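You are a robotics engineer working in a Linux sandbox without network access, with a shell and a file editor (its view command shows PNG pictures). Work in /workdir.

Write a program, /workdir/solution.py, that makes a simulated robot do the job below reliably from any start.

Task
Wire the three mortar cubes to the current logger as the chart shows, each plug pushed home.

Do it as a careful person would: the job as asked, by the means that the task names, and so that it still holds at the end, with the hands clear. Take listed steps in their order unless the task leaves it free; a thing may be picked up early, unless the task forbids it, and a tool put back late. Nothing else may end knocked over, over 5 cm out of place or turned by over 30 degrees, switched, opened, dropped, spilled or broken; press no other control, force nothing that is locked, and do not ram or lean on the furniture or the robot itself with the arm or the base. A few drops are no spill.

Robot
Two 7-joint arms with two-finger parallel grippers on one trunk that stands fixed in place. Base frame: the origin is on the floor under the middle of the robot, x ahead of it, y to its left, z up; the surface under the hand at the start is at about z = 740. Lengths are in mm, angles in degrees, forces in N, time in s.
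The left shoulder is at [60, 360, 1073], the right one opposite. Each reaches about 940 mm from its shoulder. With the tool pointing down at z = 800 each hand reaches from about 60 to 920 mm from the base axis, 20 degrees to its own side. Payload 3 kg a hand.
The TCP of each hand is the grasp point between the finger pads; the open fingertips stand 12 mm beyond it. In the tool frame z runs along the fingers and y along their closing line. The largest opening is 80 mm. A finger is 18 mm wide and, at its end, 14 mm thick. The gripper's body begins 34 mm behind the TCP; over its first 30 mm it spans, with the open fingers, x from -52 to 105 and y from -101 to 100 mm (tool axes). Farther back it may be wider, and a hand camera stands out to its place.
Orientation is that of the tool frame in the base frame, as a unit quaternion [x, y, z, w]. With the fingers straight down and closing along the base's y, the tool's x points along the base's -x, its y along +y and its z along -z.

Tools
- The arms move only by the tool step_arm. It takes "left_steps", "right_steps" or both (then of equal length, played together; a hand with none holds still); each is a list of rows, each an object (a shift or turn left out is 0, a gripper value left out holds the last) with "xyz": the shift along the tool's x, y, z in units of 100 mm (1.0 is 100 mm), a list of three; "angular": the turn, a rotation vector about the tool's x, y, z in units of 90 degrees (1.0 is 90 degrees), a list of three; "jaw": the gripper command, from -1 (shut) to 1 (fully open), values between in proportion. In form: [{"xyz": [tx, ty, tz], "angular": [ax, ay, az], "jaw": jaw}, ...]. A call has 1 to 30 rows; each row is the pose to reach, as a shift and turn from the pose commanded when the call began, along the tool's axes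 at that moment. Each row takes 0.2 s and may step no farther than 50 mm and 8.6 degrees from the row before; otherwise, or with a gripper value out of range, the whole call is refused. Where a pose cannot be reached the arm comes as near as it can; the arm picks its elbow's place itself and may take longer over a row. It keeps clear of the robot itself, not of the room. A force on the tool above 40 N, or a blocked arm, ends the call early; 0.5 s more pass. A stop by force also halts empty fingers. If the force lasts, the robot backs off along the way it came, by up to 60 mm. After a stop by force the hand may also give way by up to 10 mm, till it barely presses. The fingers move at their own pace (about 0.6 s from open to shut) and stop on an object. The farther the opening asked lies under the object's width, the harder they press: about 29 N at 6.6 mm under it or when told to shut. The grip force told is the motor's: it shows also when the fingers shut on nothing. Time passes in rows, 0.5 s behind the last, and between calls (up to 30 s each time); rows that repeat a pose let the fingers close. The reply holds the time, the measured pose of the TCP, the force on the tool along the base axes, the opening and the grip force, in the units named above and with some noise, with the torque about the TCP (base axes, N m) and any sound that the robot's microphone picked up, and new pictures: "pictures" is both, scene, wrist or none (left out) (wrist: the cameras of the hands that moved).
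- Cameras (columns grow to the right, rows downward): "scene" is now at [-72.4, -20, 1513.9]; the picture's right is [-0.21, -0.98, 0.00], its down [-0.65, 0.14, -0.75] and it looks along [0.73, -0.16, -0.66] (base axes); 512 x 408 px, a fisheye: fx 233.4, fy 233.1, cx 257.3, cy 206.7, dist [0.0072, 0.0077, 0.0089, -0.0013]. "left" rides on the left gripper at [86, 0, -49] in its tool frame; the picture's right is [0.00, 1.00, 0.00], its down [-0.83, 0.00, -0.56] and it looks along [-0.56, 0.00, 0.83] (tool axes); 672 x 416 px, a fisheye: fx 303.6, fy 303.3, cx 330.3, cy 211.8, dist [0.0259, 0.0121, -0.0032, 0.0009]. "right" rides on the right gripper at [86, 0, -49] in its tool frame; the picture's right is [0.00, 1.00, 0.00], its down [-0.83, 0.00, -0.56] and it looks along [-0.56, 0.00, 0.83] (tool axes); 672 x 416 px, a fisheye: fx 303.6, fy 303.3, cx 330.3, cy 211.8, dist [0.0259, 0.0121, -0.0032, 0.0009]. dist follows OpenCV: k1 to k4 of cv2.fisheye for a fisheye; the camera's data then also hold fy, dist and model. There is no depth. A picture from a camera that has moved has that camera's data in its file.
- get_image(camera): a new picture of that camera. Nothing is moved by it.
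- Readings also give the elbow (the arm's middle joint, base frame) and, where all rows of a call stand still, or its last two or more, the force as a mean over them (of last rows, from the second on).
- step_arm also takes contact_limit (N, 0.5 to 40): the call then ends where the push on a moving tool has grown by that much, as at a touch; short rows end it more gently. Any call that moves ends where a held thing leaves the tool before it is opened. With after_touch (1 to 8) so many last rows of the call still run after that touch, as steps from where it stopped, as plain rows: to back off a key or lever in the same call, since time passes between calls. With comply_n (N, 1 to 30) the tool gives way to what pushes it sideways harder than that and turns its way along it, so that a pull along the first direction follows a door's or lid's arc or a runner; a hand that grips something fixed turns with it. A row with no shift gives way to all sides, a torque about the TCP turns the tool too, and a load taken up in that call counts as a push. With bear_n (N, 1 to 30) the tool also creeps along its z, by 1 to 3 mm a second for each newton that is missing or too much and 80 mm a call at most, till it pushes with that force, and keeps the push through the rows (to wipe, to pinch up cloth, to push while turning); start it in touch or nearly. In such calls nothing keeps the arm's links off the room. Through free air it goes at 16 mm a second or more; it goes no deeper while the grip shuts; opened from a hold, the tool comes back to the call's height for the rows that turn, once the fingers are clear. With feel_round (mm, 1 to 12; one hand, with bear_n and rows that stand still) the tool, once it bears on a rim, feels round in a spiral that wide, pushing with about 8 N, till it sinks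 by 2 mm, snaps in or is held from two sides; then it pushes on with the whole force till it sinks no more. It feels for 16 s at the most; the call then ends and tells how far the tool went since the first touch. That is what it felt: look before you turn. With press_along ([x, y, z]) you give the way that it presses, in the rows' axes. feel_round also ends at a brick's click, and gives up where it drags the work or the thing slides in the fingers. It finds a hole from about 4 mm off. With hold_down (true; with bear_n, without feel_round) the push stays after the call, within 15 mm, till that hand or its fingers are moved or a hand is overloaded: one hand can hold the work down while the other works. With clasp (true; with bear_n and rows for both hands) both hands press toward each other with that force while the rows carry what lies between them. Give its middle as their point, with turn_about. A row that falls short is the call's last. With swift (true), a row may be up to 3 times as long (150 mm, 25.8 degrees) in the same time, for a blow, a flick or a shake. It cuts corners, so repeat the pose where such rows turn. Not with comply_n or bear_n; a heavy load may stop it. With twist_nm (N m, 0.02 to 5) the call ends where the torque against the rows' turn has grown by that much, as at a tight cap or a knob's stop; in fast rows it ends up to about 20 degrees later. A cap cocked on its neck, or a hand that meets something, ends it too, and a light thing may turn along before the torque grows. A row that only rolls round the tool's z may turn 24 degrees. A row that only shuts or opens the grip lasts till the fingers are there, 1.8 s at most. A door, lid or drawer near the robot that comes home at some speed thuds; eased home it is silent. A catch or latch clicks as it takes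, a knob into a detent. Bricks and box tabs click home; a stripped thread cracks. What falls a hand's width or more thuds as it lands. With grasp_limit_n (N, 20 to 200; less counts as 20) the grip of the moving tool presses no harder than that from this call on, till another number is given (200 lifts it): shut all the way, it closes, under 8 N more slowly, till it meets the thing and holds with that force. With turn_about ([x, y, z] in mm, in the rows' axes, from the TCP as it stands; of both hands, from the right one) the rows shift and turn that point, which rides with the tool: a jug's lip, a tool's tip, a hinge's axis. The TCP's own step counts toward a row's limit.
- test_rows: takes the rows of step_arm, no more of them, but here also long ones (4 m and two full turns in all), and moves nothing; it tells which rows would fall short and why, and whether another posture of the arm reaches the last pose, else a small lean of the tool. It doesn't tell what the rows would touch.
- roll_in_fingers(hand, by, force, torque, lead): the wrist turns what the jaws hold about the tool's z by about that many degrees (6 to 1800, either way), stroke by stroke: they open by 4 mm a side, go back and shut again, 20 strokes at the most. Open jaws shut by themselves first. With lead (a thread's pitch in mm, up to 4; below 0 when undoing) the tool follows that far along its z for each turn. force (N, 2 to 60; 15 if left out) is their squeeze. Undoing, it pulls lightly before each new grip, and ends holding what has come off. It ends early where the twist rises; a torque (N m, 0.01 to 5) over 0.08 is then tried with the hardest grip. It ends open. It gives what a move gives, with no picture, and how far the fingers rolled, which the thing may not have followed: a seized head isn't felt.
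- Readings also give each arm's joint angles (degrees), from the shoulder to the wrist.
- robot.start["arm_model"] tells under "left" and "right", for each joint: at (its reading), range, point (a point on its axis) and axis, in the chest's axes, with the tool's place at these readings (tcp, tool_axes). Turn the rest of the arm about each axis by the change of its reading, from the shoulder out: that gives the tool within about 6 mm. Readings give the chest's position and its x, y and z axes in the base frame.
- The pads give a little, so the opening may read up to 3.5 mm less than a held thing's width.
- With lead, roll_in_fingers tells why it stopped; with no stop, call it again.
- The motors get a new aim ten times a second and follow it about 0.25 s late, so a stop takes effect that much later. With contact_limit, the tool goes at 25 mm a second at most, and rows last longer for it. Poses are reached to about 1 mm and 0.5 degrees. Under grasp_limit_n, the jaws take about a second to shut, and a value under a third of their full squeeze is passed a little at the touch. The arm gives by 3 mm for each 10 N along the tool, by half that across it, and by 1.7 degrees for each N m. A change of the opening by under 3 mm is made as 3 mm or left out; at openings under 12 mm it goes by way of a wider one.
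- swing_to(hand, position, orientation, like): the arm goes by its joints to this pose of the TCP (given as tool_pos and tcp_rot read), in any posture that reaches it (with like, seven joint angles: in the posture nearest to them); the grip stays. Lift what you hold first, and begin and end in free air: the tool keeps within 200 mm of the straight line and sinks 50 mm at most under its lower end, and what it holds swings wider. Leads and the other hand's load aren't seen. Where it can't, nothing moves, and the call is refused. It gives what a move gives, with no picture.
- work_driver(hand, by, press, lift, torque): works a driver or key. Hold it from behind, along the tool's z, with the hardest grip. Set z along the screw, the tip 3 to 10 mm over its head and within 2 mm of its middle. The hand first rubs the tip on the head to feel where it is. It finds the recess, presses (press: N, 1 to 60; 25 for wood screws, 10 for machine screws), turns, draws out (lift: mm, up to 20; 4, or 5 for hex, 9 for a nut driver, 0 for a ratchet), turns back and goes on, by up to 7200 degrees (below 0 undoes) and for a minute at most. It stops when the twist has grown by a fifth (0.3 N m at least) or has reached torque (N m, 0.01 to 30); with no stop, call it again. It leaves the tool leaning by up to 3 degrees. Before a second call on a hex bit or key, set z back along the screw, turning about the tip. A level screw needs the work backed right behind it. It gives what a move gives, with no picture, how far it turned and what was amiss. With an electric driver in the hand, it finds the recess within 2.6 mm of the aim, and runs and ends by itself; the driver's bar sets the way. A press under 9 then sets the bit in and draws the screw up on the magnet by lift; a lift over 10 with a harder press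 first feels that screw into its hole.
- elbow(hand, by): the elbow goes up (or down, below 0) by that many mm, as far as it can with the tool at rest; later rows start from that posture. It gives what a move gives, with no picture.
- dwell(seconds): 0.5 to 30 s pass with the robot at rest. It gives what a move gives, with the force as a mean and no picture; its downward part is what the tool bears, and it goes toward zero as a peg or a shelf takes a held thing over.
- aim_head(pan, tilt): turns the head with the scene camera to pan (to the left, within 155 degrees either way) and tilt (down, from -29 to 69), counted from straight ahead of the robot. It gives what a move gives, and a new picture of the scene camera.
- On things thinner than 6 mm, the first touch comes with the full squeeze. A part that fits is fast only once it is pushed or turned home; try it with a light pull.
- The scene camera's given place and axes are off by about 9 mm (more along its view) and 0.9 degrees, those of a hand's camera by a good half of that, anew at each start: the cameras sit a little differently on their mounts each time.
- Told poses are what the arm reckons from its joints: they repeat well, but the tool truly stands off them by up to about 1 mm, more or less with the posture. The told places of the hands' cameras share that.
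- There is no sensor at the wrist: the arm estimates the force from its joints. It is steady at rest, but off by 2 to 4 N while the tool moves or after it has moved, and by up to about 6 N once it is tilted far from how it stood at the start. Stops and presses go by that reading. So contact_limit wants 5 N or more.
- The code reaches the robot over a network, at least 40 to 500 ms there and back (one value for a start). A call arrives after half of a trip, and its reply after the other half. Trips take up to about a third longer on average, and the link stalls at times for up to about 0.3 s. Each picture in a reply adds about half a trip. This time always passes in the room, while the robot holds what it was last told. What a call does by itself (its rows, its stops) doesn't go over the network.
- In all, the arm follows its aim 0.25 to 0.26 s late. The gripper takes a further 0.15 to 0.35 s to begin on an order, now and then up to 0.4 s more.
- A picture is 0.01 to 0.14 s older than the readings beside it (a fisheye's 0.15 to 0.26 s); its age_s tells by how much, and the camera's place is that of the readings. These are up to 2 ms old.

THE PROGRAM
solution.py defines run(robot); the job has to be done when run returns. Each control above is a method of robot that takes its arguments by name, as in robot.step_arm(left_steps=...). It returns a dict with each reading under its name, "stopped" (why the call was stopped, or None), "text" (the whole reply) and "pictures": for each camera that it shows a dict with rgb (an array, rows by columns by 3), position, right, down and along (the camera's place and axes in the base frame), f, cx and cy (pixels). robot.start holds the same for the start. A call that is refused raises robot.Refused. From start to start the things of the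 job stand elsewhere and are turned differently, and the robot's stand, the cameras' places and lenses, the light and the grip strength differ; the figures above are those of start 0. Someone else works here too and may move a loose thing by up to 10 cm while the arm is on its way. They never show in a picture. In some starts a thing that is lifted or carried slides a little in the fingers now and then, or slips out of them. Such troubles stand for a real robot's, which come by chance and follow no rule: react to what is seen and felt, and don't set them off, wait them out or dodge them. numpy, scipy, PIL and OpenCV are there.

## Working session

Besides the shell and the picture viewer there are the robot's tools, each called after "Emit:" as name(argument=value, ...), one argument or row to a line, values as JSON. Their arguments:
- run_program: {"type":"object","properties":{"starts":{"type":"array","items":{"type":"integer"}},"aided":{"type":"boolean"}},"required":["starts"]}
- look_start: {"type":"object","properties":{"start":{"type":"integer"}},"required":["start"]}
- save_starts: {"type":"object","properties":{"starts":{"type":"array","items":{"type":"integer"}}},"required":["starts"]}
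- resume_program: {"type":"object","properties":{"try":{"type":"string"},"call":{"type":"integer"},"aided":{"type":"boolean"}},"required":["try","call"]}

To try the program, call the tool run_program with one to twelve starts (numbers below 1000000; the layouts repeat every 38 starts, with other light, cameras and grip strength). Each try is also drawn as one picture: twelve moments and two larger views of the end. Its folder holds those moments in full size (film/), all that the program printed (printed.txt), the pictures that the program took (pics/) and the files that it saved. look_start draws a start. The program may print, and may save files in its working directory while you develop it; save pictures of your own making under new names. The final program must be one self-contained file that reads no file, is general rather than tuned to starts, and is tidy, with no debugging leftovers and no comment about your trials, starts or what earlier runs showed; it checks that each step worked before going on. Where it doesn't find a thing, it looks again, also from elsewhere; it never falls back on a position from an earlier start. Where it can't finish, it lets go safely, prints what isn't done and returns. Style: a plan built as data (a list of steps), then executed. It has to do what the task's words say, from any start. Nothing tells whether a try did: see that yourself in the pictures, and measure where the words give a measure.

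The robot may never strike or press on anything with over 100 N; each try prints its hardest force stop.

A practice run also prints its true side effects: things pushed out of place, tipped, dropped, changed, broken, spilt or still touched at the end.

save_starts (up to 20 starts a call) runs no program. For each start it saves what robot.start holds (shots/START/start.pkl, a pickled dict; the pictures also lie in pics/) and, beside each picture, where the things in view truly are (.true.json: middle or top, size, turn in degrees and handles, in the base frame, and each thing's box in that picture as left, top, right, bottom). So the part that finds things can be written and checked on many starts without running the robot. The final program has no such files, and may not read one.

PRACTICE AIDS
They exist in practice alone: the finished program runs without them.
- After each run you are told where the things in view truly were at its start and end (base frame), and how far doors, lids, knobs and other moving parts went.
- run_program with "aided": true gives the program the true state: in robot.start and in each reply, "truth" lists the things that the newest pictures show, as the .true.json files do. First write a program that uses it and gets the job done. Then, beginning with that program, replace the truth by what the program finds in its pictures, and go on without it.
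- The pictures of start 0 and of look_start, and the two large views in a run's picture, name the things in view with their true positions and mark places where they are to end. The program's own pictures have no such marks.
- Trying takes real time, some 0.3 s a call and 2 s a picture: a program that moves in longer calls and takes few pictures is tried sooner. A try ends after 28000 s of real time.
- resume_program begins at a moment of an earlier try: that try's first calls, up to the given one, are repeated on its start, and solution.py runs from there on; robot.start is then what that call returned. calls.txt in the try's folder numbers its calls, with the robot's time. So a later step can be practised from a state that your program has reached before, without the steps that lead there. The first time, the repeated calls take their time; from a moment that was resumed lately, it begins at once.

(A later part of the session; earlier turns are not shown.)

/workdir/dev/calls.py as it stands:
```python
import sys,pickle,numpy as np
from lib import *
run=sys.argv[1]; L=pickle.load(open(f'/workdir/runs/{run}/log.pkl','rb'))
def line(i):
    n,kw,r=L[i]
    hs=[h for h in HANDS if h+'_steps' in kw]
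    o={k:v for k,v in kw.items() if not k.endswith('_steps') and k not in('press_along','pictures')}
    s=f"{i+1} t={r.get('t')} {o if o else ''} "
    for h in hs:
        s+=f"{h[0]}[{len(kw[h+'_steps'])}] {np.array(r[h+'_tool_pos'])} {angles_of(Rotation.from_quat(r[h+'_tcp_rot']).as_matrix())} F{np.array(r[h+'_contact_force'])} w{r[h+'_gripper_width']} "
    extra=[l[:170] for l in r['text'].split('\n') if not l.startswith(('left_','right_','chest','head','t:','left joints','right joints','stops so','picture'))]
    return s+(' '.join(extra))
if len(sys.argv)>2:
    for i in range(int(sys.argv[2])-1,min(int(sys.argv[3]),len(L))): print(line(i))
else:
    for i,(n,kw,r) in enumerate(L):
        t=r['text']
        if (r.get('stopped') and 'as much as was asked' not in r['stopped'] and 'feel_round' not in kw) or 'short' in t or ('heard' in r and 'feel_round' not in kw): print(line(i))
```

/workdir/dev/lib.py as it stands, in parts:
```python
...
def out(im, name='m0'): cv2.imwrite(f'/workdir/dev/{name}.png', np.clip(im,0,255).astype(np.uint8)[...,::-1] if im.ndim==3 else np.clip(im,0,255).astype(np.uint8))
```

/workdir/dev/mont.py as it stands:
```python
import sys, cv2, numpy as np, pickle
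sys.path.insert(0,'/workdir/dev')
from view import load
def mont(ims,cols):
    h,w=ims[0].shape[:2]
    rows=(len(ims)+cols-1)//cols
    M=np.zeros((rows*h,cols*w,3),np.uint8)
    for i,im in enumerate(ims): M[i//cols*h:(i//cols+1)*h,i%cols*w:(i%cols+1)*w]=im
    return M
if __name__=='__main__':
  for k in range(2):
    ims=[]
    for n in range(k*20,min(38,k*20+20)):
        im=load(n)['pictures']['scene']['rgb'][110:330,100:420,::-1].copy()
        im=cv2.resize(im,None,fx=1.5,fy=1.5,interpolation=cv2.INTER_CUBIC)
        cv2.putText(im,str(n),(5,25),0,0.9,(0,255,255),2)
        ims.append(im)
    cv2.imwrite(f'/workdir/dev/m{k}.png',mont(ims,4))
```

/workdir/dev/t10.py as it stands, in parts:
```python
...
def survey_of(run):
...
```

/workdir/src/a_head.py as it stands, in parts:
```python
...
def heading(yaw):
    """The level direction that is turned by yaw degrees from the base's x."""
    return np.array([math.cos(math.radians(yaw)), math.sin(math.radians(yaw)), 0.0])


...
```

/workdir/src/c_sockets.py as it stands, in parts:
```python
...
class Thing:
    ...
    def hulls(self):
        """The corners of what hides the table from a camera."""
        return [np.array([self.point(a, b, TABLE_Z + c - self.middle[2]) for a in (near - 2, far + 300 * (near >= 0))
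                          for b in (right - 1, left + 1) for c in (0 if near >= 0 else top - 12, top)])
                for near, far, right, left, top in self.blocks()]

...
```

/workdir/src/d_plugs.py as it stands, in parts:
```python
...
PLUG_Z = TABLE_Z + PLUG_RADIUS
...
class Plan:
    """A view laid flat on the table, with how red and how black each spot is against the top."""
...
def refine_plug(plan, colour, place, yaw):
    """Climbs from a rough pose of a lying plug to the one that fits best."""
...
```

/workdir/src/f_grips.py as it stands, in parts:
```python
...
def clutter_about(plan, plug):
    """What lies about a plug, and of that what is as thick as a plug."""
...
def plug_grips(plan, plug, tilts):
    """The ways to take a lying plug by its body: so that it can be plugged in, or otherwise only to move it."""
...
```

```bash
cd /workdir; cat src/f_grips.py src/h_plan.py dev/dbg.py
```

```text
# ---------------------------------------------------------------- choosing grips

FINGER_LENGTH = 12.0            # beyond the TCP
FINGER_WIDTH = 18.0
FINGER_THICKNESS = 14.0
CABLE = 3.5


def hand_points(opening):
    """Points over the outside of fingers, gripper and camera, in the tool frame."""
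    half = opening / 2
    fingers = [(x, side * (half + y), z) for x in (-10, 10) for side in (-1, 1)
               for y, z in ((0, 12), (8, 12), (15, 12), (0, -10), (10, -10), (20, -10), (0, -34), (14, -34), (28, -34))]
    body = [(side * x, y, z) for y in np.linspace(-102, 102, 19) for side in (-1, 1)
            for x, z in ((7, -35), (21, -35), (24, -55), (26, -75), (28, -100))]
    fittings = [(x, y, z) for y in (-17, -6, 6, 17)
                for x, z in ((-52, -90), (-52, -70), (-52, -49), (-36, -49), (70, -40), (90, -36), (108, -50))]
    return np.array(fingers + body + fittings, float)


def room(things, position, angles, opening):
    """How far a hand in this pose stays from the things."""
    points = position + hand_points(opening) @ tool_axes(*angles).T
    return min(thing.gap(points) for thing in things)


class Grip:
    """Fingers standing on the table about a spot; rise is how far they keep above it as they shut."""

    def __init__(self, spot, yaw, tilt, opening, kind="plug", trouble=0.0, rise=0.0):
        self.spot, self.angles, self.opening = np.array(spot, float), (yaw, tilt, 0.0), opening
        self.kind, self.trouble, self.rise = kind, trouble, rise
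        lean = math.radians(tilt)
        height = TABLE_Z + FINGER_LENGTH * math.cos(lean) + FINGER_WIDTH / 2 * math.sin(lean)
        back = (height + rise - PLUG_Z) * math.tan(lean)
        self.position = np.array([spot[0], spot[1], height]) - back * heading(yaw)

    def room(self, things):
        return room(things, self.position, self.angles, self.opening)

    def spare_reach(self, rig, hand):
        return rig.spare_reach(hand, self.position, self.angles)


def patch(spot, yaw, along, across):
    """A grid of points a millimetre apart about a spot, over ranges along and across a yaw."""
    return grid(spot + along[0] * heading(yaw) + across[0] * heading(yaw + 90), heading(yaw), heading(yaw + 90),
                int(along[1] - along[0]) + 1, int(across[1] - across[0]) + 1)


def litter(plan, layer, spot, yaw, along, across):
    """The dark area in square millimetres to the left and to the right of a spot."""
    return np.array([np.sum(plan.read(layer, patch(spot, yaw, along, span)) > 0.55)
                     for span in (across, (-across[1], -across[0]))])


def clutter_about(plan, plug):
    """What lies about a plug, and of that what is as thick as a plug."""
    offset = plan.points - plug["place"]
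    along, across = offset @ heading(plug["yaw"]), np.abs(offset @ heading(plug["yaw"] + 90))
    clutter = plan.dark * ~((across < np.where(along < 17, 7.5, 4.5)) & (along > -28) & (along < 35))
    disc = cv2.getStructuringElement(cv2.MORPH_ELLIPSE, (int(7 / plan.cell) | 1,) * 2)
    return clutter, cv2.morphologyEx(clutter.astype(np.float32), cv2.MORPH_OPEN, disc)


def crossed(plan, plug, clutter, along):
    """How likely it is that a cable lies across this stretch of a plug."""
    other = plan.mask[COLOURS[plug["colour"] == "red"]]
    if litter(plan, other, plug["place"], plug["yaw"], (along[0], min(along[1], 12)), (0, 2)).min() > 3:
        return 1.0
    wider = (along[0] - 4, along[1] + 4)
    own = clutter * (plan.mask[plug["colour"]] > 0.4)
    return 0.6 * (litter(plan, own, plug["place"], plug["yaw"], wider, (8, 10)).min() > 2)


def plug_grips(plan, plug, tilts):
    """The ways to take a lying plug by its body: so that it can be plugged in, or otherwise only to move it."""
    clutter, thick = clutter_about(plan, plug)
    grips = []
    manners = ((0, 22.0), (0, 17.0), (180, 22.0), (150, 32.0), (210, 32.0))
    for along, (turn, opening) in itertools.product((-4.0, -1.0, -7.0, -10.0, 4.0, 10.0), manners):
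        spot, yaw = plug["place"] + along * heading(plug["yaw"]), wrap(plug["yaw"] + turn)
        zone = (-10, 10), (5, opening / 2 + FINGER_THICKNESS + 1)
        cables, plugs = (litter(plan, layer, spot, yaw, *zone).sum() for layer in (clutter, thick))
        trouble = (0.25 * (cables > 4) + 0.003 * cables + min(plugs / 15, 2.5) + 0.01 * abs(along + 4)
                   + 0.01 * abs(22 - opening) + 2.0 * crossed(plan, plug, clutter, (along - 11, along + 11)))
        rise = CABLE + 0.3 if cables > 4 else 0.0
        grips += [Grip(spot, yaw, tilt, opening, "move" if turn or along > 0 else "plug", trouble, rise) for tilt in tilts]
    return grips


def cable_grips(plan, plug, path):
    """The ways to pinch a plug's cable; the best are near the plug, where nothing else lies beside it."""
    return [Grip(spot, yaw, 4.0, 15.0, "cable", STRIDE * number / 130
                 + litter(plan, plan.dark, spot, yaw, (-11, 11), (5.5, 22)).sum() / 12)
            for number, (spot, yaw) in enumerate(path) if number % 2 == 0]


def rakes(plan, plug, path):
    """Where shut fingers can be set down behind a plug or its cable to draw it away from the things."""
    clutter, _ = clutter_about(plan, plug)
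    stations = [(plug["place"] + along * heading(plug["yaw"]), plug["yaw"], 9.5, trouble)
                for along, trouble in ((-12, 0.0), (-22, 0.02), (0, 0.05), (20, 0.5))]
    stations += [(spot, yaw, 5.0, 0.1 + STRIDE * number / 100) for number, (spot, yaw) in enumerate(path) if number % 2]
    grips = []
    for spot, yaw, clear, trouble in stations:
        slant = abs(math.sin(math.radians(yaw)))
        if slant > 0.55:
            behind = spot + (FINGER_WIDTH / 2 + (clear + FINGER_THICKNESS * math.sqrt(1 - slant ** 2)) / slant, 0, 0)
            trouble += min(litter(plan, clutter, behind, 0.0, (-9, 9), (0, 14)).sum() / 100, 0.6)
            grips += [Grip(behind, 0.0, tilt, 0.0, "rake", trouble + tilt / 500) for tilt in (20.0, 30.0)]
    return grips


def bare_share(plans, place, yaw):
    """How much of the table about a plug that lay there would be bare."""
    points = patch(place, yaw, (-42, 40), (-32, 32))[::2, ::2]
    return np.mean(np.max([plan.read(plan.bare, points) for plan in plans], 0))


# ---------------------------------------------------------------- the plan

Step = collections.namedtuple("Step", "what action done tries")


def hangs(job, lead):
    """Whether a lead runs over the table's front edge soon behind a plug."""
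    return any((tail(end) - 130 * heading(end["yaw"]))[0] < job.edge for end in lead)


def moves_for(job, lead, link):
    """Which plug of a lead goes to which socket, untwisted; the farther plug goes first if there is room to take it."""
    (cube, channel), pole = link, COLOURS.index(lead[0]["colour"])
    ends = sorted(lead, key=lambda end: -np.cross(facing(lead), end["place"])[2])
    sockets = sorted([(cube, pole), (job.logger, 2 * channel + pole)], key=lambda socket: -socket[0].socket(socket[1])[1])
    moves = sorted(((end, *socket) for end, socket in zip(ends, sockets)), key=lambda move: -move[0]["place"][0])
    farther = moves[0][0]
    return moves if Grip(farther["place"], farther["yaw"], TILTS[0], AJAR).room(job.things) > 4 else moves[::-1]


def best_moves(job):
    """Hanging leads go first, then the farthest; each goes to a cube near it, at sockets that are free to reach by then."""
    leads = sorted(job.leads, key=lambda lead: (not hangs(job, lead), -lead[0]["place"][0] - lead[1]["place"][0]))
    in_the_way, options = functools.cache(job.in_the_way), []
    for orders in itertools.product(itertools.permutations(job.links), repeat=len(COLOURS)):
        links, moves, cost = dict(zip(COLOURS, map(iter, orders))), [], 0.0
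        for lead in leads:
            link = next(links[lead[0]["colour"]])
            cost += (((lead[0]["place"] - 150 * facing(lead))[1] - link[0].middle[1]) / 300) ** 2
            for end, thing, index in moves_for(job, lead, link):
                cost += len(set(in_the_way(thing, index)) - {move[1] for move in moves})
                moves.append((end, thing, index))
        options.append((cost, moves))
    return min(options, key=lambda option: option[0])[1]


def opening_steps(job):
    return [Step("find the cubes and the logger", job.survey, lambda: job.things, 2),
            Step("read the chart", job.read_chart, lambda: job.links, 2),
            Step("find the six leads", job.find_leads, lambda: job.leads, 2)]


def wiring_steps(job):
    return [Step(f"plug a {end['colour']} lead into {thing.socket_name(index)}",
                 functools.partial(job.plug_in, end, thing, index), functools.partial(end.get, "home"), 8)
            for end, thing, index in best_moves(job)]


def execute(job, steps, rounds):
    """Repeats each step till its check holds, and comes back to it in later rounds; gives what is not done."""
    reasons = {}
    for _, step in itertools.product(range(rounds), steps):
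        for _ in range(step.tries):
            if step.done():
                break
            try:
                step.action()
            except (Setback, job.rig.robot.Refused) as setback:
                reasons[step] = setback
                note("SETBACK", str(setback)[:150], "call", len(LOG))
                with contextlib.suppress(Setback, job.rig.robot.Refused):
                    job.recover()
        if rounds == 1 and not step.done():
            break
    return [f"{step.what} ({reasons.get(step, 'not reached')})" for step in steps if not step.done()]


def run(robot):
    job = Job(robot)
    try:
        failures = execute(job, opening_steps(job), 1) or execute(job, wiring_steps(job), 3)
        final_looks(job)
        job.withdraw()
        print("not done: " + "; ".join(failures) if failures else "all six leads are plugged home")
    finally:
        save_log(job)

import pickle, time
_call = Rig.call
LOG = []
AUDIT = []
def _logged(self, name, **kw):
    r = _call(self, name, **kw)
    LOG.append((name, kw, r))
    if r.get('t', 0) > CAP: raise RuntimeError('time cap')
    return r
Rig.call = _logged
def save_log(job=None):
    pickle.dump(LOG, open('log.pkl', 'wb'))
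    if job: pickle.dump((job.rig.mount, AUDIT), open('audit.pkl', 'wb'))
np.set_printoptions(precision=1, suppress=True, linewidth=170)
NOTES = open('notes.txt', 'w')
def note(*a):
    print(*[str(x).replace('np.float64','').replace('array','') for x in a], file=NOTES, flush=True)
SCANS = []
def audit_call():
    SCANS.append(len(LOG))
def audit(job):
    AUDIT.append(dict(call=SCANS[-1], things=[dict(vars(t), plugged=list(t.plugged)) for t in job.things],
        ends=[dict(colour=e['colour'], place=e['place'].copy(), yaw=e['yaw'], seen=e['seen'], score=e['score'], socket=e['socket'] and (job.things.index(e['socket'][0]), e['socket'][1])) for e in job.ends]))
CAP = 330
TEST_GENTLE = True
def snapshot(rig, hand):
    rig.view(hand)
def final_looks(job):
    job.table_views()
    c = job.logger.middle
    for thing, left in [(t, 0) for t in job.cubes] + [(job.logger, 70), (job.logger, -70)]:
        p = thing.point(-70, left)
        job.peer(job.nearest_hand(p), (p[0], p[1], 915), (0, 5, 0))
    audit(job)
```

```bash
cd /workdir; sed -n 1,290p src/g_job.py
```

```text
# ---------------------------------------------------------------- the bench

TRAVEL_Z = 905.0                # fingertips pass over everything at this height of the TCP
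VIEW_Z = 1000.0
OPEN = 80.0
AJAR = 22.0                     # an opening that lets go of a plug and spares its neighbours


class Bench:
    """What is known of the things and the leads, and how the hands get about to look at them."""

    def __init__(self, robot):
        self.rig = Rig(robot)
        self.things, self.cubes, self.logger = [], [], None
        self.leads, self.ends, self.links = [], [], []
        self.plans, self.edge, self.scanned = [], None, False

    # ---- getting about

    def parked(self, hand):
        return np.array([390.0, 400.0 * SIDE[hand], 1060.0])

    def rise(self):
        """Lifts the hands that are down among the things."""
        low = [hand for hand in HANDS if self.rig.aim[hand][0][2] < TRAVEL_Z - 10]
        if low:
            self.rig.go({hand: [((*self.rig.aim[hand][0][:2], TRAVEL_Z), None)] for hand in low})

    def swing(self, hand, position, angles):
        """Takes a hand to a place high over the bench."""
        here = self.rig.aim[hand][0]
        if here[2] < VIEW_Z - 50:
            self.rig.move(hand, (*here[:2], VIEW_Z - 40))
        self.rig.swing(hand, position, angles)

    def park(self, hand):
        if np.linalg.norm(self.rig.aim[hand][0] - self.parked(hand)) > 20:
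            self.swing(hand, self.parked(hand), (0, 0, 0))

    def visit(self, hand, position, angles, opening=OPEN, look=True):
        """Brings one hand to a pose in free air, with the other out of its way, and looks from there."""
        rig = self.rig
        self.rise()
        self.park(HANDS[hand == "left"])
        angles = (rig.wrist_yaw(hand, position, angles[0]), *angles[1:])
        if np.linalg.norm(rig.aim[hand][0] - self.parked(hand)) < 20 or abs(rig.state[hand + "_joint angles"][2]) > 25:
            self.swing(hand, rig.within_reach(hand, np.array([*position[:2], VIEW_Z - 30]), angles), angles)
        path = [((*position[:2], max(position[2], TRAVEL_Z)), angles)] + [(position, None)] * int(position[2] < TRAVEL_Z)
        reply = rig.go({hand: path}, opening=opening, look=look)
        return rig.view(hand, reply) if look else None

    def peer(self, hand, position, angles):
        """A view from a pose, or from as near to it as the hand reaches."""
        return self.visit(hand, self.rig.within_reach(hand, np.array(position, float), angles), angles)

    def nearest_hand(self, position):
        return min(HANDS, key=lambda hand: np.linalg.norm(position - self.rig.shoulder[hand]))

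    def allowed(self, hand, place):
        """Whether a hand can work there with the other one parked."""
        return np.linalg.norm((place - self.parked(HANDS[hand == "left"]))[:2]) > 265

    def withdraw(self):
        self.rise()
        for hand in HANDS:
            self.park(hand)

    # ---- finding the sockets

    def others(self, thing):
        return [other for other in self.things if other is not thing]

    def survey(self):
        """Finds the things by their sockets, and from the same pictures how the hands' cameras sit."""
        rig, views = self.rig, []
        for hand in HANDS:
            self.swing(hand, np.array([480.0, 160.0 * SIDE[hand], 980.0]), (0, 25, 0))
        for x in (480.0, 600.0, 400.0):
            views += rig.look({hand: ((x, 160 * SIDE[hand], 980), (0, 25, 0)) for hand in HANDS})
            if len(pair_groups(views)) >= 4:
                break
        else:
            raise Setback("the sockets were not found")
        places = np.array([group[0]["places"].mean(0) for group in pair_groups(views)])
        front = np.array([np.median(places[:, 0]), (places[:, 1].min() + places[:, 1].max()) / 2 - 60, TABLE_Z])
        stations = [((120, 40, 150, 0, 0, 0), (120, -260, 150, 0, 0, 0)),
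                    ((140, 290, 150, 0, 0, 0), (120, -40, 150, 0, 0, 0)),
                    ((160, 300, 145, -35, 15, 0), (140, -150, 145, 35, 15, 0)),
                    ((140, 180, 150, 35, 0, 0), (140, -180, 150, -35, 0, 0)),
                    ((170, 200, 160, 0, 20, -20), (160, -160, 160, 0, 20, 20))]
        for aside in (0.0, 50.0, -50.0):
            for station in stations:
                views += rig.look({hand: (front + (-back, left + aside, up), angles)
                                   for hand, (back, left, up, *angles) in zip(HANDS, station)})
            groups = [group for group in pair_groups(views) if len(group) > 1]
            if len(groups) >= 6:
                groups = sorted(sorted(groups, key=len)[-6:], key=lambda group: -group[0]["places"][0, 1])
                tracks = [[pair["rings"][k] for pair in group] for group in groups for k in (0, 1)]
                places, rig.mount = adjust(tracks, [g[0]["places"][k] for g in groups for k in (0, 1)], rig.mount)
                low = places[:, 2] < (places[:, 2].min() + places[:, 2].max()) / 2
                if low.sum() == 6:
                    self.logger = Thing(places[low])
                    self.cubes = [Thing(pair) for pair in places[~low].reshape(3, 2, 3)]
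                    self.things = [self.logger] + self.cubes
                    note("things", [(thing.middle, round(thing.yaw, 1)) for thing in self.things])
                    return
        raise Setback("not all sockets were found")

    def refind(self, thing):
        """Looks where a thing stands now, from other places too."""
        wanted, views, before = thing.free(), [], thing.middle
        middle = np.mean([thing.socket(i) for i in wanted], 0) if wanted else thing.middle
        for number, (back, left) in enumerate(((95, 0), (140, 50), (140, -50), (210, 0))):
            views.append(self.peer(self.nearest_hand(middle), (middle[0] - back, middle[1] + left, TRAVEL_Z + 10), (0, 5, 0)))
            seen = wanted & thing.locate(views, self.others(thing), 135.0)
            found = len(seen) >= min(len(wanted), 4 if number < 2 else 2)
            if found and (thing.is_logger or len(seen) == 2 or thing.square_up(views[-1], min(seen, default=None))):
                thing.backed &= bool(thing.middle[0] > before[0] - 3)
                note(" refound", thing.name, thing.middle, round(thing.yaw, 1), "moved", thing.middle - before, "looks", number + 1)
                return
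        raise Setback(f"{thing.name} was not found again")

    def read_chart(self):
        c = self.logger.middle
        self.peer("left", (c[0] - 40, c[1] + 20, 1020), (0, 45, 0))
        for cube, name in zip(self.cubes, "ABC"):
            cube.name = "cube " + name
        self.links = [(self.cubes[0], 1), (self.cubes[1], 2), (self.cubes[2], 0)]

    # ---- finding the leads

    def flatten(self, view, low, high, cell=1.0):
        return Plan(view, low, high, [hull for thing in self.things for hull in thing.hulls()], cell)

    def table_views(self, offset=(0.0, 0.0)):
        """Plans of the table's two halves, seen by the hands from above."""
        rig, (x, y, _), angles = self.rig, self.logger.middle, (0, -18, 0)
        self.rise()
        places = {hand: rig.within_reach(hand, np.array([x - 120 + offset[0], y + 160 * SIDE[hand] + offset[1], VIEW_Z]), angles)
                  for hand in HANDS}
        for hand in sorted(HANDS, key=lambda hand: rig.aim[hand][0][2]):
            self.swing(hand, places[hand], angles)
        views = rig.look({hand: (places[hand], angles) for hand in HANDS}, opening=OPEN)
        audit_call()
        return [self.flatten(view, (x - 390, view.position[1] - 330), (x + 40, view.position[1] + 330)) for view in views]

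    def sighted(self, plans):
        plugs = [dict(plug, score=plug["score"] - 0.0003 * np.linalg.norm((plug["place"] - plan.view.position)[:2]))
                 for plan in plans for plug in find_plugs(plan)]
        return distinct(plugs)

    def find_leads(self):
        """Finds the twelve plugs and which of them belong together."""
        plans = []
        for offset in ((0, 0), (40, 60), (40, -60), (-70, 0)):
            plans += self.table_views(offset)
            plugs = self.sighted(plans)
            sets = [[plug for plug in plugs if plug["colour"] == colour][:6] for colour in COLOURS]
            if all(len(some) == 6 and some[-1]["score"] > 0.4 for some in sets):
                break
        else:
            raise Setback("not all plugs were found")
        self.plans, self.scanned = plans[:2], True
        self.edge = max(plan.front_edge() for plan in self.plans)
        note("edge", self.edge)
        for some in sets:
            self.leads += min(pairings(some), key=lambda pairs: sum(unlike(a, b) for a, b in pairs))
        for lead in self.leads:
            for end, partner in (lead, lead[::-1]):
                end.update(partner=partner, socket=None, home=False, seen=True, stirred=False, sent=None, tries=[])
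                self.ends.append(end)
        audit(self)

    def scan(self, wanted):
        """Looks where the loose plugs lie now; looks from other places too if the wanted one does not show."""
        if self.scanned and wanted["seen"]:
            return
        loose, plans = [end for end in self.ends if end["socket"] is None], []
        for offset in ((0, 0), (40, 70), (40, -70), (-80, 0)):
            plans += self.table_views(offset)
            found = follow(loose, self.sighted(plans))
            if any(end is wanted and plug for end, plug in zip(loose, found)):
                break
        for end, plug in zip(loose, found):
            end["seen"] = plug is not None
            if plug:
                end.update(plug, stirred=False, sent=None, tries=end["tries"] if apart(end, plug) < 15 else [])
        self.plans, self.scanned = plans[:2], True
        audit(self)
        for thing in self.things:
            if thing.free() and not thing.shows([plan.view for plan in plans]):
                note(" not shown", thing.name)
                self.refind(thing)

    def inspect(self, hand, end):
        """Looks straight down on a plug from near, and gives the plan."""
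        place = end["place"]
        view = self.peer(hand, (place[0] + 72, place[1], TRAVEL_Z), (0, -14, 0))
        plan = self.flatten(view, place[:2] - (170, 280), place[:2] + (140, 280), 0.7)
        plug = refine_plug(plan, end["colour"], place, end["yaw"])
        note(" inspect", round(plug["score"], 2), "off", plug["place"] - place, round(wrap(plug["yaw"] - end["yaw"]), 1))
        if plug["score"] < 0.3:
            end["stirred"] = end["partner"]["stirred"] = True
            raise Setback("a plug was not where it had been seen")
        end.update(plug)
        return plan


# ---------------------------------------------------------------- the job

TILTS = (10.0, 16.0, 22.0)      # with which a plug is taken and plugged in; more tilt reaches farther
EFFORT = {"plug": 0.0, "rake": 0.8, "move": 0.9, "cable": 1.2}      # of the ways to get at a plug
GENTLE, FIRM, SHOVES = 12.0, 20.0, (25.0, 33.0)     # pushes on a plug


class Job(Bench):
    """The handling of the leads."""

    def __init__(self, robot):
        super().__init__(robot)
        self.held = None

    def recover(self):
        """After a setback: lays down what is held and lifts the hands."""
        self.scanned = False
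        try:
            if self.held:
                self.lay_down(HANDS)
        finally:
            if self.held:
                self.let_go(self.held["hand"])
        self.rise()

    # ---- taking plugs and laying them down

    def send(self, end, place, yaw):
        """Notes where a plug is being taken."""
        end["sent"], end["partner"]["stirred"], self.scanned = {"place": np.array(place), "yaw": yaw}, True, False

    def hover(self, hand, grip, look=False):
        return self.visit(hand, grip.position + 60 * UP, grip.angles, grip.opening, look)

    def set_down(self, hand, position):
        """Lowers the fingers till they touch; gives how far above the position that was."""
        self.scanned = False
        self.rig.move(hand, position + 17 * UP, step=16)
        self.rig.move(hand, position - 4 * UP, step=2.0, contact_limit=5)
        return self.rig.position(hand)[2] - position[2]

    def let_go(self, hand, opening=AJAR):
        self.held = None
        self.rig.shift(hand, 0.8 * UP)
        self.rig.move(hand, opening=opening, rest=3)
        self.rig.shift(hand, 50 * UP, step=15)

    def hold(self, hand, end, grip):
        ahead = float(np.linalg.norm(end["place"] - grip.spot)) * (grip.kind == "cable")
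        self.held = {"hand": hand, "end": end, "grip": grip, "ahead": ahead,
                     "turn": 0.0 if ahead else wrap(end["yaw"] - grip.angles[0])}
        self.send(end, end["place"], end["yaw"])

    def bring(self, position, angles=None):
        """Carries what is held; where its cable is caught, puts it back where it was taken."""
        rig, hand, end, grip = self.rig, self.held["hand"], self.held["end"], self.held["grip"]
        if not rig.haul(hand, position, angles):
            self.send(end, end["place"], end["yaw"])
            end["tries"].append((grip.kind, grip.spot))
            back = (rig.wrist_yaw(hand, grip.position, grip.angles[0]), *grip.angles[1:])
            if rig.haul(hand, (*grip.position[:2], rig.aim[hand][0][2]), back, limit=9.0):
                self.set_down(hand, grip.position + 4 * UP)
            self.let_go(hand, 36.0)
            raise Setback("a cable was caught")

    def take(self, hand, end, grip, plan):
        """Takes a plug by its body; gives the place of the pin's tip in the tool frame."""
        rig, axis, aside = self.rig, heading(end["yaw"]), heading(end["yaw"] + 90)
        near = self.flatten(self.hover(hand, grip, look=True), end["place"][:2] - 70, end["place"][:2] + 70, 0.5)
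        again = refine_plug(near, end["colour"], end["place"], end["yaw"])
        note(" hover", round(again["score"], 2), (again["place"] - end["place"]) @ tool_axes(end["yaw"]), round(wrap(again["yaw"] - end["yaw"]), 1))
        if again["score"] < 0.0:
            end["stirred"] = end["partner"]["stirred"] = True
            raise Setback("a plug was not where it had been seen")
        position = grip.position + np.clip((again["place"] - end["place"]) @ aside, -5, 5) * (again["score"] > 0.5) * aside
        above = self.set_down(hand, position)
        table = above if abs(above) < 2.2 else 0.5
        if above < 6.0:
            rig.move(hand, position + max(table + grip.rise, above + 0.3) * UP, step=4)
            rig.move(hand, opening=0.0, rest=4)
```

```bash
cd /workdir; sed -n 290,560p src/g_job.py
```

```text
            rig.move(hand, opening=0.0, rest=4)
        note(" touch", round(above, 1), "rise", grip.rise, "opening", grip.opening, "width", rig.width(hand))
        if not 9.0 < rig.width(hand) < 11.7:
            end["stirred"] = True
            end["tries"] += [("plug", grip.spot), ("move", grip.spot)]
            self.let_go(hand, grip.opening)
            raise Setback("a plug could not be taken")
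        self.hold(hand, end, grip)
        self.held["weak"] = grip.rise > 0 or above > 2.2
        tip = end["place"] + (BODY_LENGTH / 2 + PIN_LENGTH) * axis + (table - 0.3) * UP
        tip = (tip - rig.position(hand)) @ tool_axes(*grip.angles) * (1, 0, 1)
        covered = litter(plan, clutter_about(plan, end)[0], end["place"], end["yaw"], (0, 40), (5, 11)).min() > 2
        if covered and room(self.things, rig.aim[hand][0] - 36 * axis, grip.angles, 11.0) > 4:
            note(" backing out")
            self.bring(rig.aim[hand][0] + 5 * UP - 36 * axis)
        return tip

    def awkward(self, hand, grip):
        """What it costs a hand to turn as a grip needs."""
        yaw = self.rig.wrist_yaw(hand, grip.position, grip.angles[0])
        return abs(yaw) / 900 + self.rig.strain(hand, grip.position, yaw) / 100

    def resting_place(self, hands):
        """A bare spot on which the held plug can be laid, and from which one of these hands can take it."""
        rig, hand, end = self.rig, self.held["hand"], self.held["end"]
        ahead, (yaw_now, tilt, _) = self.held["ahead"], rig.angles(hand)
        here = rig.position(hand) + ahead * heading(yaw_now)
        best, least = None, math.inf
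        spots = itertools.product(np.arange(self.edge + 65, self.logger.middle[0] - 90, 20.0),
                                  self.logger.middle[1] + np.arange(-340, 341, 20.0), (-60, -30, 0, 30, 60))
        for x, y, turn in spots:
            place, yaw = np.array([x, y, PLUG_Z]), yaw_now + turn
            cost = np.linalg.norm((place - here)[:2]) / 100 + abs(turn) / 90
            if cost < least and np.linalg.norm(place - end["partner"]["place"]) < 480:
                mine = Grip(place - ahead * heading(yaw), yaw, tilt, AJAR)
                next_one = Grip(place, yaw + self.held["turn"], TILTS[0], AJAR)
                cost += abs(rig.wrist_yaw(hand, place, yaw) - yaw) + rig.strain(hand, place, yaw) / 10
                cost += max(self.edge + 30 - (place - max(ahead + 30, 100) * heading(next_one.angles[0]))[0], 0) / 20
                takers = [other for other in hands if next_one.spare_reach(rig, other) > 15 and self.allowed(other, place)]
                if cost < least and takers and mine.spare_reach(rig, hand) > 0 and self.allowed(hand, mine.spot):
                    cost += min(self.awkward(other, next_one) for other in takers)
                    cost += 40 * (1 - bare_share(self.plans, place, next_one.angles[0]))
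                    if cost < least and min(mine.room(self.things), next_one.room(self.things)) > 12:
                        best, least = mine, cost
        note(" lay down", best and (best.spot, round(best.angles[0])), round(least, 2))
        return best or self.held["grip"]

    def lay_down(self, hands):
        rig, hand, grip = self.rig, self.held["hand"], self.resting_place(hands)
        yaw, here = rig.wrist_yaw(hand, grip.position, grip.angles[0]), rig.aim[hand][0]
        self.send(self.held["end"], grip.spot + self.held["ahead"] * heading(yaw), yaw + self.held["turn"])
        self.bring((*here[:2], TRAVEL_Z - 20))
        self.bring((*grip.position[:2], TRAVEL_Z - 20), (yaw, *grip.angles[1:]))
        self.set_down(hand, grip.position + 4 * UP)
        self.let_go(hand)

    def rake(self, hand, end, grip):
        """Draws a plug that lies too near the things toward the robot, with shut fingers."""
        rig = self.rig
        for way in np.arange(20.0, 150.0, 8.0):
            after = Grip(end["place"] - (way, 0, 0), end["yaw"], TILTS[0], AJAR)
            if after.room(self.things) > 14:
                break
        self.hover(hand, grip)
        above = self.set_down(hand, grip.position)
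        note(" rake", grip.spot, grip.angles[1], "touch", round(above, 1), "way", round(way))
        self.send(end, after.spot, end["yaw"])
        rig.shift(hand, 0.6 * UP)
        rig.haul(hand, rig.aim[hand][0] - (way + 12, 0, 0), limit=6.0)
        rig.go({hand: [(rig.aim[hand][0] + (6, 0, 2), None), (rig.aim[hand][0] + (6, 0, 50), None)]}, step=15)

    def draw_out(self, hand, end, grip, hands):
        """Pinches a plug's cable, draws the plug out from under what lies on it, and lays it on a bare spot."""
        rig = self.rig
        self.hover(hand, grip)
        above = self.set_down(hand, grip.position)
        rig.shift(hand, 0.3 * UP, opening=0.0, rest=4)
        on_cone = np.linalg.norm(end["place"] - grip.spot) < BODY_LENGTH / 2 + CONE_LENGTH + FINGER_WIDTH / 2 + 2
        note(" draw out", round(np.linalg.norm(end["place"] - grip.spot)), "touch", round(above, 1), "width", rig.width(hand))
        if not 1.0 < rig.width(hand) < (10.5 if on_cone else 4.5):
            self.let_go(hand, grip.opening)
            raise Setback("a cable could not be pinched")
        self.hold(hand, end, grip)
        self.lay_down(hands)

    # ---- plugging in

    def approach(self, thing, index, tilt, tip, depth):
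        """The TCP's position with the pin's tip that deep in a socket."""
        return thing.socket(index) + depth * heading(thing.yaw) - tool_axes(thing.yaw, tilt) @ tip

    def line_up(self, thing, index, tilt, tip, reach):
        """Brings the held plug over its socket, and looks whether that is still within reach of where it was."""
        rig, hand, end = self.rig, self.held["hand"], self.held["end"]
        over, was = self.approach(thing, index, tilt, tip, -60.0), thing.socket(index)
        angles, views = (rig.wrist_yaw(hand, over, thing.yaw), tilt, 0), []
        side = math.copysign(30.0, over[1] - end["partner"]["place"][1])
        self.bring((*rig.aim[hand][0][:2], TRAVEL_Z - 20))
        for left in (-side, side):
            self.send(end, over, thing.yaw)
            self.bring((over[0], over[1] + left, TRAVEL_Z), angles)
            views.append(rig.view(hand, rig.move(hand, look=True)))
            seen = thing.locate(views, self.others(thing), reach)
            if index in seen:
                break
        note(" lined up", seen, thing.socket(index) - was, round(thing.yaw, 1), "w", rig.width(hand), "F", rig.force(hand), "side", left == side)
        if not 8.5 < rig.width(hand) < 12.5:
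            raise Setback("a plug slipped from the fingers")
        if not seen:
            self.lay_down(HANDS)
            self.refind(thing)
            raise Setback(f"{thing.name} was not where it had been seen")

    def feel_in(self, thing, index, tilt, tip):
        """Feels the held plug into its socket; gives the place of the pin's tip and whether it has snapped home.

        A cube that is not yet against the rail gives way, so it is looked at again before the pin counts as in."""
        rig, hand, reach = self.rig, self.held["hand"], 14.0
        for radius in (4, 4, 7, 9):
            self.line_up(thing, index, tilt, tip, reach)
            ahead, snaps = heading(thing.yaw), rig.snaps
            before = self.approach(thing, index, tilt, tip, -26.0)
            angles = (rig.wrist_yaw(hand, before, thing.yaw), tilt, 0)
            rig.go({hand: [((*before[:2], TRAVEL_Z - 25), angles), (before, None)]}, step=20)
            rig.move(hand, self.approach(thing, index, tilt, tip, -11.0), step=8, rest=1)
            force = FIRM if thing.backed and not self.held["weak"] and not TEST_GENTLE else GENTLE
            reply = rig.press(hand, ahead, force, 10, feel_round=radius)
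            pin = rig.position(hand) + rig.axes(hand) @ tip
            depth = (pin - thing.socket(index)) @ ahead
            note(" feel", radius, force, (pin - thing.socket(index)) @ tool_axes(thing.yaw) * (-1, 1, -1), angles_of(rig.axes(hand)) - angles, reply.get("heard"), reply.get(f"the {hand} tool went since the first touch"), rig.force(hand), rig.width(hand), str(reply["stopped"])[24:70], "call", len(LOG))
            if rig.snaps > snaps or 7.0 < depth and (thing.is_logger or thing.backed and depth < 22.0):
                return pin, rig.snaps > snaps
            rig.shift(hand, -45.0 * ahead, step=6)
            if depth > 4.0:
                thing.middle, thing.backed, reach = thing.middle + (depth - 6.0) * ahead, True, 45.0
        raise Setback("a plug would not go into its socket")

    def shove(self, hand, end, shoulder, tilt):
        """Shuts the fingers behind the body of a plug in its socket, and pushes it home and its thing to the rail."""
        rig, thing = self.rig, end["socket"][0]
        ahead, snaps = heading(thing.yaw), rig.snaps
        for back in (11.5, 18.5):
            rig.move(hand, shoulder - back * ahead + 6 * UP, step=10)
            snapshot(rig, hand)
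            rig.move(hand, opening=0.0, rest=3)
            if rig.width(hand) < 9.3:
                break
            rig.move(hand, opening=AJAR, rest=3)
        start, angles, width = rig.position(hand), (thing.yaw, tilt, 0), rig.width(hand)
        free = itertools.takewhile(lambda way: room(self.others(thing), start + way * ahead, angles, width) > -3
                                   and rig.spare_reach(hand, start + way * ahead, angles) > -10, range(0, 170, 5))
        goal = start + max([*free, 15]) * ahead
        for force in SHOVES if 1.0 < width < 11.7 else ():
            stopped = rig.move(hand, goal, step=1.2, contact_limit=force)["stopped"]
            end["home"] |= rig.snaps > snaps
            thing.backed = bool(stopped)
            note(" shove", force, "width", width, rig.width(hand), "went", (rig.position(hand) - start) @ tool_axes(thing.yaw) * (-1, 1, -1), "of", round(np.linalg.norm(goal - start)), "snap", rig.snaps > snaps, str(stopped)[24:70], "call", len(LOG))
            if end["home"] or not stopped:
                break
        rig.move(hand, opening=AJAR, rest=3)
        return rig.position(hand) - start

    def insert(self, end, thing, index, tilt, tip):
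        """Plugs the held plug in, lets go of it and sees where that has left the thing."""
        rig, hand = self.rig, self.held["hand"]
        pin, snapped = self.feel_in(thing, index, tilt, tip)
        ahead, shift = heading(thing.yaw), np.zeros(3)
        self.held, thing.plugged[index] = None, True
        end.update(socket=(thing, index), home=snapped)
        rig.move(hand, opening=AJAR, rest=3)
        if not (snapped and thing.backed):
            shoulder = np.array([*(pin - (PIN_LENGTH + BODY_LENGTH) * ahead)[:2], thing.middle[2]])
            shift = self.shove(hand, end, shoulder, tilt)
        reply = rig.shift(hand, 45 * UP, step=15, look=True)
        slid = (pin + shift - thing.socket(index)) @ ahead - PIN_LENGTH
        note(" glare", round(thing.glare(rig.view(hand, reply), index), 2), "slid", round(slid, 1), "home", end["home"])
        if slid > 6.0:
            thing.middle = thing.middle + (slid - 3.0) * ahead
            if thing.free():
                self.refind(thing)
        end["place"] = thing.socket(index)

    def ways(self, thing, index):
        """The hands and tilts with which a socket can be reached, also once its thing has slid to the rail."""
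        place = thing.socket(index) + (self.slide(thing) - 12) * heading(thing.yaw)
        return [(hand, tilt) for hand, tilt in itertools.product(HANDS, TILTS)
                if self.rig.spare_reach(hand, place, (thing.yaw, tilt, 0)) > 0]

    def push_home(self, end):
        """Goes back to a plug that is in its socket and shoves it."""
        rig, (thing, index) = self.rig, end["socket"]
        self.refind(thing)
        ways = sorted(self.ways(thing, index), key=lambda way: way[1])
        if not ways:
            raise Setback(f"{thing.name} is out of reach")
        (hand, tilt), ahead = ways[0], heading(thing.yaw)
        shoulder = thing.socket(index) - (BODY_LENGTH + 2.0) * ahead
        self.visit(hand, shoulder - 11.5 * ahead + 50 * UP, (thing.yaw, tilt, 0), AJAR, look=False)
        thing.middle = thing.middle + max(self.shove(hand, end, shoulder, tilt) @ ahead - 6.0, 0.0) * ahead
        self.scanned = False
        rig.shift(hand, 45 * UP, step=15)
        self.refind(thing)

    def slide(self, thing):
        """How far a thing can be expected to slide before it meets the rail."""
        lines = [other.middle[0] + (0.0 if other.backed else 10.0) for other in self.things]
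        return 0.0 if thing.backed else max(lines) - thing.middle[0]

    def in_the_way(self, thing, index):
        """The things that stand so far out that the hand would meet them at this socket."""
        place = thing.socket(index) + (self.slide(thing) * (not thing.is_logger) - 24) * heading(thing.yaw) + 8 * UP
        return [other for other in self.others(thing)
                if not other.backed and room([other], place, (thing.yaw, TILTS[0], 0), AJAR) < -2]

    def choose(self, plan, end, ways):
        """The hand and the grip that promise to get a plug on with the least trouble."""
        rig, path = self.rig, own_cable(plan, end, 240.0)
        grips = plug_grips(plan, end, TILTS) + cable_grips(plan, end, path)
        if Grip(end["place"], end["yaw"], TILTS[0], AJAR).room(self.things) < 8:
            grips += rakes(plan, end, path)
        options = []
        for grip, hand in itertools.product(grips, HANDS):
            spare = grip.spare_reach(rig, hand)
            if spare > 0 and self.allowed(hand, grip.spot) and grip.spot[0] > self.edge + 5:
                cost = EFFORT[grip.kind] + grip.trouble + self.awkward(hand, grip) + max(60 - spare, 0) / 600
                cost += sum(0.4 + 0.4 * (np.linalg.norm(spot - grip.spot) < 5) for kind, spot in end["tries"] if kind == grip.kind)
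                if grip.kind in ("plug", "move"):
                    cost += grip.angles[1] / 200 + 0.7 * (grip.kind == "plug" and (hand, grip.angles[1]) not in ways)
                options.append((cost, hand, grip))
        for cost, hand, grip in sorted(options, key=lambda option: option[0]):
            if grip.room(self.things) > (2 if grip.kind == "rake" else 4):
                note(" choice", grip.kind, hand, "cost", round(cost, 2), "trouble", round(grip.trouble, 2), "tilt", grip.angles[1], "yaw", round(rig.wrist_yaw(hand, grip.position, grip.angles[0])), "along", round((grip.spot - end["place"]) @ heading(end["yaw"])))
                end["tries"].append((grip.kind, grip.spot))
                return hand, grip
        raise Setback("a plug lies where it cannot be taken")

    def plug_in(self, end, thing, index):
        """Takes one end of a lead to its socket or, where it cannot be taken as it lies, frees it first."""
        if end["socket"]:
            return self.push_home(end)
        for other in self.in_the_way(thing, index):
            handles = [e for e in self.ends if e["socket"] and e["socket"][0] is other]
            if not handles:
                raise Setback(f"{other.name} stands in the way")
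            return self.push_home(handles[0])
        self.scan(end)
        note("plug", end["colour"], [e is end for e in self.ends].index(True), end["place"][:2], round(end["yaw"]), "seen", end["seen"], "->", thing.name, index, "t", self.rig.state["t"], "call", len(LOG))
        ways = self.ways(thing, index)
        if not end["seen"] or not ways:
            raise Setback("the plug was not found" if ways else "the socket is out of reach")
        hands = {hand for hand, _ in ways}
        takers = sorted(hands, key=lambda hand: self.awkward(hand, Grip(end["place"], end["yaw"], TILTS[0], AJAR)))
        above = end["place"] + (72, 0, TRAVEL_Z - PLUG_Z)
        lookers = [hand for hand in takers if self.rig.spare_reach(hand, above, (0, -14, 0)) > -30 and self.allowed(hand, above)]
        plan = self.inspect((lookers + [self.nearest_hand(end["place"])])[0], end)
        hand, grip = self.choose(plan, end, ways)
        if grip.kind == "rake":
            return self.rake(hand, end, grip)
        if grip.kind == "cable":
            return self.draw_out(hand, end, grip, hands)
        tip, tilt = self.take(hand, end, grip, plan), grip.angles[1]
        if grip.kind == "plug" and (hand, tilt) in ways:
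            return self.insert(end, thing, index, tilt, tip)
        return self.lay_down(hands)
```

View /workdir/start0/pics/000_scene.png

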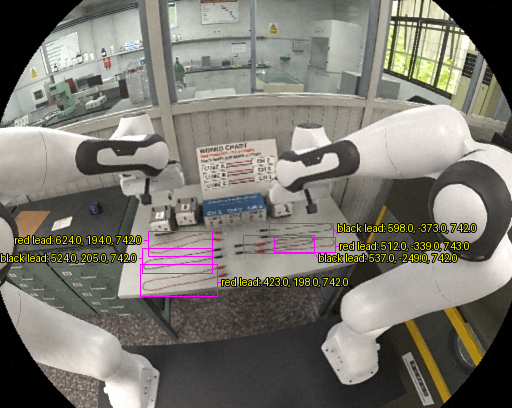

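```bash
cd /workdir; ls runs | tr '\n' ' '; echo; cat dev/lib.py dev/t8.py dev/sv.py dev/t10.py; ls runs/013_*11* | head -20; grep -n "choice\|^plug\|draw out\|rake" runs/013_*11*/notes.txt
```

```text
003_start0 004_start0 004_start17 004_start19 004_start25 004_start31 004_start5 005_start0 006_start17 006_start5 007_start0 007_start19 007_start26 007_start31 007_start4 008_start0 008_start1 008_start10 008_start11 008_start2 008_start3 008_start4 008_start5 008_start6 008_start7 008_start8 008_start9 009_start0 009_start10 009_start5 009_start7 010_start0 010_start1 010_start10 010_start2 010_start5 010_start7 011_start0 011_start1 011_start10 011_start3 011_start5 011_start6 012_start0 013_start0 013_start11 013_start19 013_start4 013_start5 013_start7 
import glob, pickle, sys, time, os
for f in sorted(glob.glob('/workdir/src/*.py')):
    exec(compile(open(f).read(), f, 'exec'))
np.set_printoptions(precision=1, suppress=True, linewidth=170)
sys.path.insert(0,'/workdir/dev')
from mont import mont
def logviews(run):
    L = pickle.load(open(f'/workdir/runs/{run}/log.pkl','rb'))
    return [View(p, h) for n,kw,r in L for h,p in r.get('pictures',{}).items() if h!='scene']
def out(im, name='m0'): cv2.imwrite(f'/workdir/dev/{name}.png', np.clip(im,0,255).astype(np.uint8)[...,::-1] if im.ndim==3 else np.clip(im,0,255).astype(np.uint8))
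from lib import *
ims=[]
for s in range(12):
    V=logviews(f'008_start{s}'); P,M=pickle.load(open(f'cal8_{s}.pkl','rb'))
    for v in V: v.seat(M[v.hand])
    for v in (V[12],V[15]):
        x=P[:,0].max()+200; c=P[4:10,1].mean()
        rgb,seen=v.sample(grid((x,c+230,1060),-UP,(0,-1,0),260,460))
        ims.append(rgb)
out(mont([np.clip(i,0,255).astype(np.uint8) for i in ims],4))
# show logged views: python3 sv.py RUN COLS ZOOM x0,y0,x1,y1 CALLh ...
from lib import *
run,cols,z=sys.argv[1],int(sys.argv[2]),float(sys.argv[3]); a=sys.argv[4:]
crop=[int(v) for v in a.pop(0).split(',')] if ',' in a[0] else [0,0,672,416]
L=pickle.load(open(f'/workdir/runs/{run}/log.pkl','rb'))
ims=[]
for k in a:
    h={'l':'left','r':'right'}.get(k[-1]); i=int(k.rstrip('lr'))-1
    P=L[i][2]['pictures']; im=np.ascontiguousarray(P[h or list(P)[0]]['rgb'][::-1,::-1][crop[1]:crop[3],crop[0]:crop[2]])
    im=cv2.resize(im,None,fx=z,fy=z,interpolation=cv2.INTER_CUBIC); cv2.putText(im,k,(5,16),0,0.55,(255,255,0),1); ims.append(im)
out(mont(ims,cols))
from lib import *
def replay_survey(run):
    L=pickle.load(open(f'/workdir/runs/{run}/log.pkl','rb'))
    views=[View(p,h) for n,kw,r in L[:6] for h,p in r.get('pictures',{}).items() if h!='scene']
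    groups=[g for g in pair_groups(views) if len(g)>1]
    groups=sorted(sorted(groups,key=len)[-6:],key=lambda g:-g[0]['places'][0,1])
    tracks=[[pair['rings'][k] for pair in g] for g in groups for k in (0,1)]
    places,mount=adjust(tracks,[g[0]['places'][k] for g in groups for k in (0,1)],{h:np.zeros(6) for h in HANDS})
    return L,views,places,mount
def survey_of(run):
    f=f'/workdir/dev/sv_{run}.pkl'
    if not os.path.exists(f):
        L,views,places,mount=replay_survey(run); pickle.dump((places,mount),open(f,'wb'))
    places,mount=pickle.load(open(f,'rb'))
    L=pickle.load(open(f'/workdir/runs/{run}/log.pkl','rb'))
    def V(i,h=None):
        P=L[i-1][2]['pictures']; h={'l':'left','r':'right'}.get(h,list(P)[0]); return View(P[h],h,mount[h])
    low=places[:,2]<(places[:,2].min()+places[:,2].max())/2
    return L,V,[Thing(places[low])]+[Thing(p) for p in places[~low].reshape(3,2,3)]
if __name__=='__main__':
    L,V,T=survey_of(sys.argv[1])
    views=[V(i,h) for i in range(1,7) for h in 'lr']
    ims=[]
    t=T[3]; a,l=heading(t.yaw),heading(t.yaw+90)
    for v in sorted(views,key=lambda v:np.linalg.norm(v.position-t.middle))[:5]:
        face=v.sample(grid(t.point(0,60,45),-UP/2,-l/2,220,240))[0]
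        top=v.sample(grid(t.point(135,60,40),-a/2,-l/2,280,240))[0]
        ims.append(np.vstack([top,face]))
    t=T[0]; a,l=heading(t.yaw),heading(t.yaw+90); im2=[]
    for v in sorted(views,key=lambda v:np.linalg.norm(v.position-t.middle))[:2]:
        face=v.sample(grid(t.point(0,150,45),-UP/2,-l/2,190,600))[0]
        top=v.sample(grid(t.point(135,150,40),-a/2,-l/2,280,600))[0]
        im2.append(np.vstack([top,face]))
    out(np.vstack([np.hstack(ims),np.hstack(im2)]))
audit.pkl
calls.txt
film
film.png
log.pkl
notes.txt
pics
printed.txt
solution.py
3:plug red 4 [465.  132.5] -99 seen True -> cube A 0 t 30.1 call 14
5: choice cable left cost 1.43 trouble 0.12 tilt 4.0 yaw -99 along -46
6: draw out 46 touch 0.8 width 2.4
9:plug red 4 [571.9  38.3] -107 seen True -> cube A 0 t 75.6 call 33
11: choice plug left cost 0.17 trouble 0.0 tilt 10.0 yaw -107 along -4
23:plug red 5 [408.1 146.8] -121 seen True -> the logger 2 t 155.2 call 62
25: choice cable left cost 1.96 trouble 0.62 tilt 4.0 yaw -131 along -109
26: draw out 110 touch 0.7 width 2.4
31:plug red 5 [547.3  66.4] -111 seen True -> the logger 2 t 203.7 call 81
33: choice plug left cost 0.73 trouble 0.56 tilt 10.0 yaw -112 along -4
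41:plug black 10 [459.7 -34.5] 104 seen True -> cube C 1 t 255.0 call 106
43: choice cable right cost 1.5 trouble 0.18 tilt 4.0 yaw 102 along -54
44: draw out 54 touch 0.3 width 2.7
49:plug black 10 [574.5 -22.1] 101 seen True -> cube C 1 t 304.3 call 126
51: choice plug right cost 0.16 trouble 0.0 tilt 10.0 yaw 102 along -4
```

```bash
cd /workdir/dev; head -8 ../runs/013_start11/notes.txt; python3 calls.py 013_start11 14 19 | cut -c1-200; cat > t20.py <<'E'
from t10 import *
run,call,colour,x,y,yaw=sys.argv[1],int(sys.argv[2]),sys.argv[3],*map(float,sys.argv[4:7])
L,V,T=survey_of(run)
v=V(call); place=np.array([x,y,PLUG_Z])
plan=Plan(v,place[:2]-(170,280),place[:2]+(140,280),[h for t in T for h in t.hulls()],0.7)
p=refine_plug(plan,colour,place,yaw); print(p['place'],p['yaw'],p['score'])
for g in plug_grips(plan,p,(10.,)): print(g.kind,round((g.spot-p['place'])@heading(p['yaw'])),g.opening,round(g.trouble,2),end='; ')
c,t=clutter_about(plan,p)
sl=np.s_[140:340,280:520]
out(cv2.resize(np.hstack([plan.rgb[sl]]+[np.dstack([m[sl]*255]*3) for m in (c,t,plan.mask['red'],plan.mask['black'])])[::-1],None,fx=1,fy=1))
E
```

```text
things [(([711.1,  18.7, 779. ]), -0.0), (([678.4, 359.5, 799.3]), 9.7), (([690.9, 244. , 799. ]), 0.5), (([ 658.4, -217.7,  799.9]), 1.2)]
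edge 467.14667108250524
plug red 4 [465.  132.5] -99 seen True -> cube A 0 t 30.1 call 14
 inspect 0.99 off [-0.4 -0.5  0. ] -0.5
 choice cable left cost 1.43 trouble 0.12 tilt 4.0 yaw -99 along -46
 draw out 46 touch 0.8 width 2.4
 lay down (([579.7,  84.1, 745.5]), -99) 1.53
  tug [472.6 178.  766. ] [-2.6  1.3 -1.9] to [472.8 177.9 885. ] call 21
14 t=30.1  l[2] [591.  178.5 999.7] [ -0.1 -18.1  -0.1] F[-1.7 -0.5 -0.5] w79.9 r[2] [ 591.2 -141.3  999.4] [  0.1 -17.9   0. ] F[ 0.3 -0.3 -0.3] w79.9 
15 t=33.5 {'hand': 'right', 'position': [390.0, -400.0, 1060.0], 'orientation': [0.0, 1.0, 0.0, 0.0], 'like': [-6.911227119024681, 0.0, 0.0, 120.0, 0.0, 60.0, -6.911227119024688]} 
16 t=34.9  l[4] [537.  132.2 905.3] [ -0.1 -14.1   0.1] F[-1.2  0.9  1.5] w79.9 
17 t=39.0  l[17] [472.8 178.1 812.8] [-99.5   3.9  -0.2] F[-1.   0.3  0. ] w15.3 
18 t=40.2  l[3] [472.9 178.  768.8] [-99.5   3.9  -0.2] F[-1.4  1.9  0.9] w15.3 
19 t=42.9 {'contact_limit': 5.0} l[11] [472.8 177.9 753.4] [-99.5   3.9  -0.2] F[-0.5 -0.8  1.8] w15.3 stopped in row 10 (left hand): the force on the tool changed by as much as was asked; the command
```

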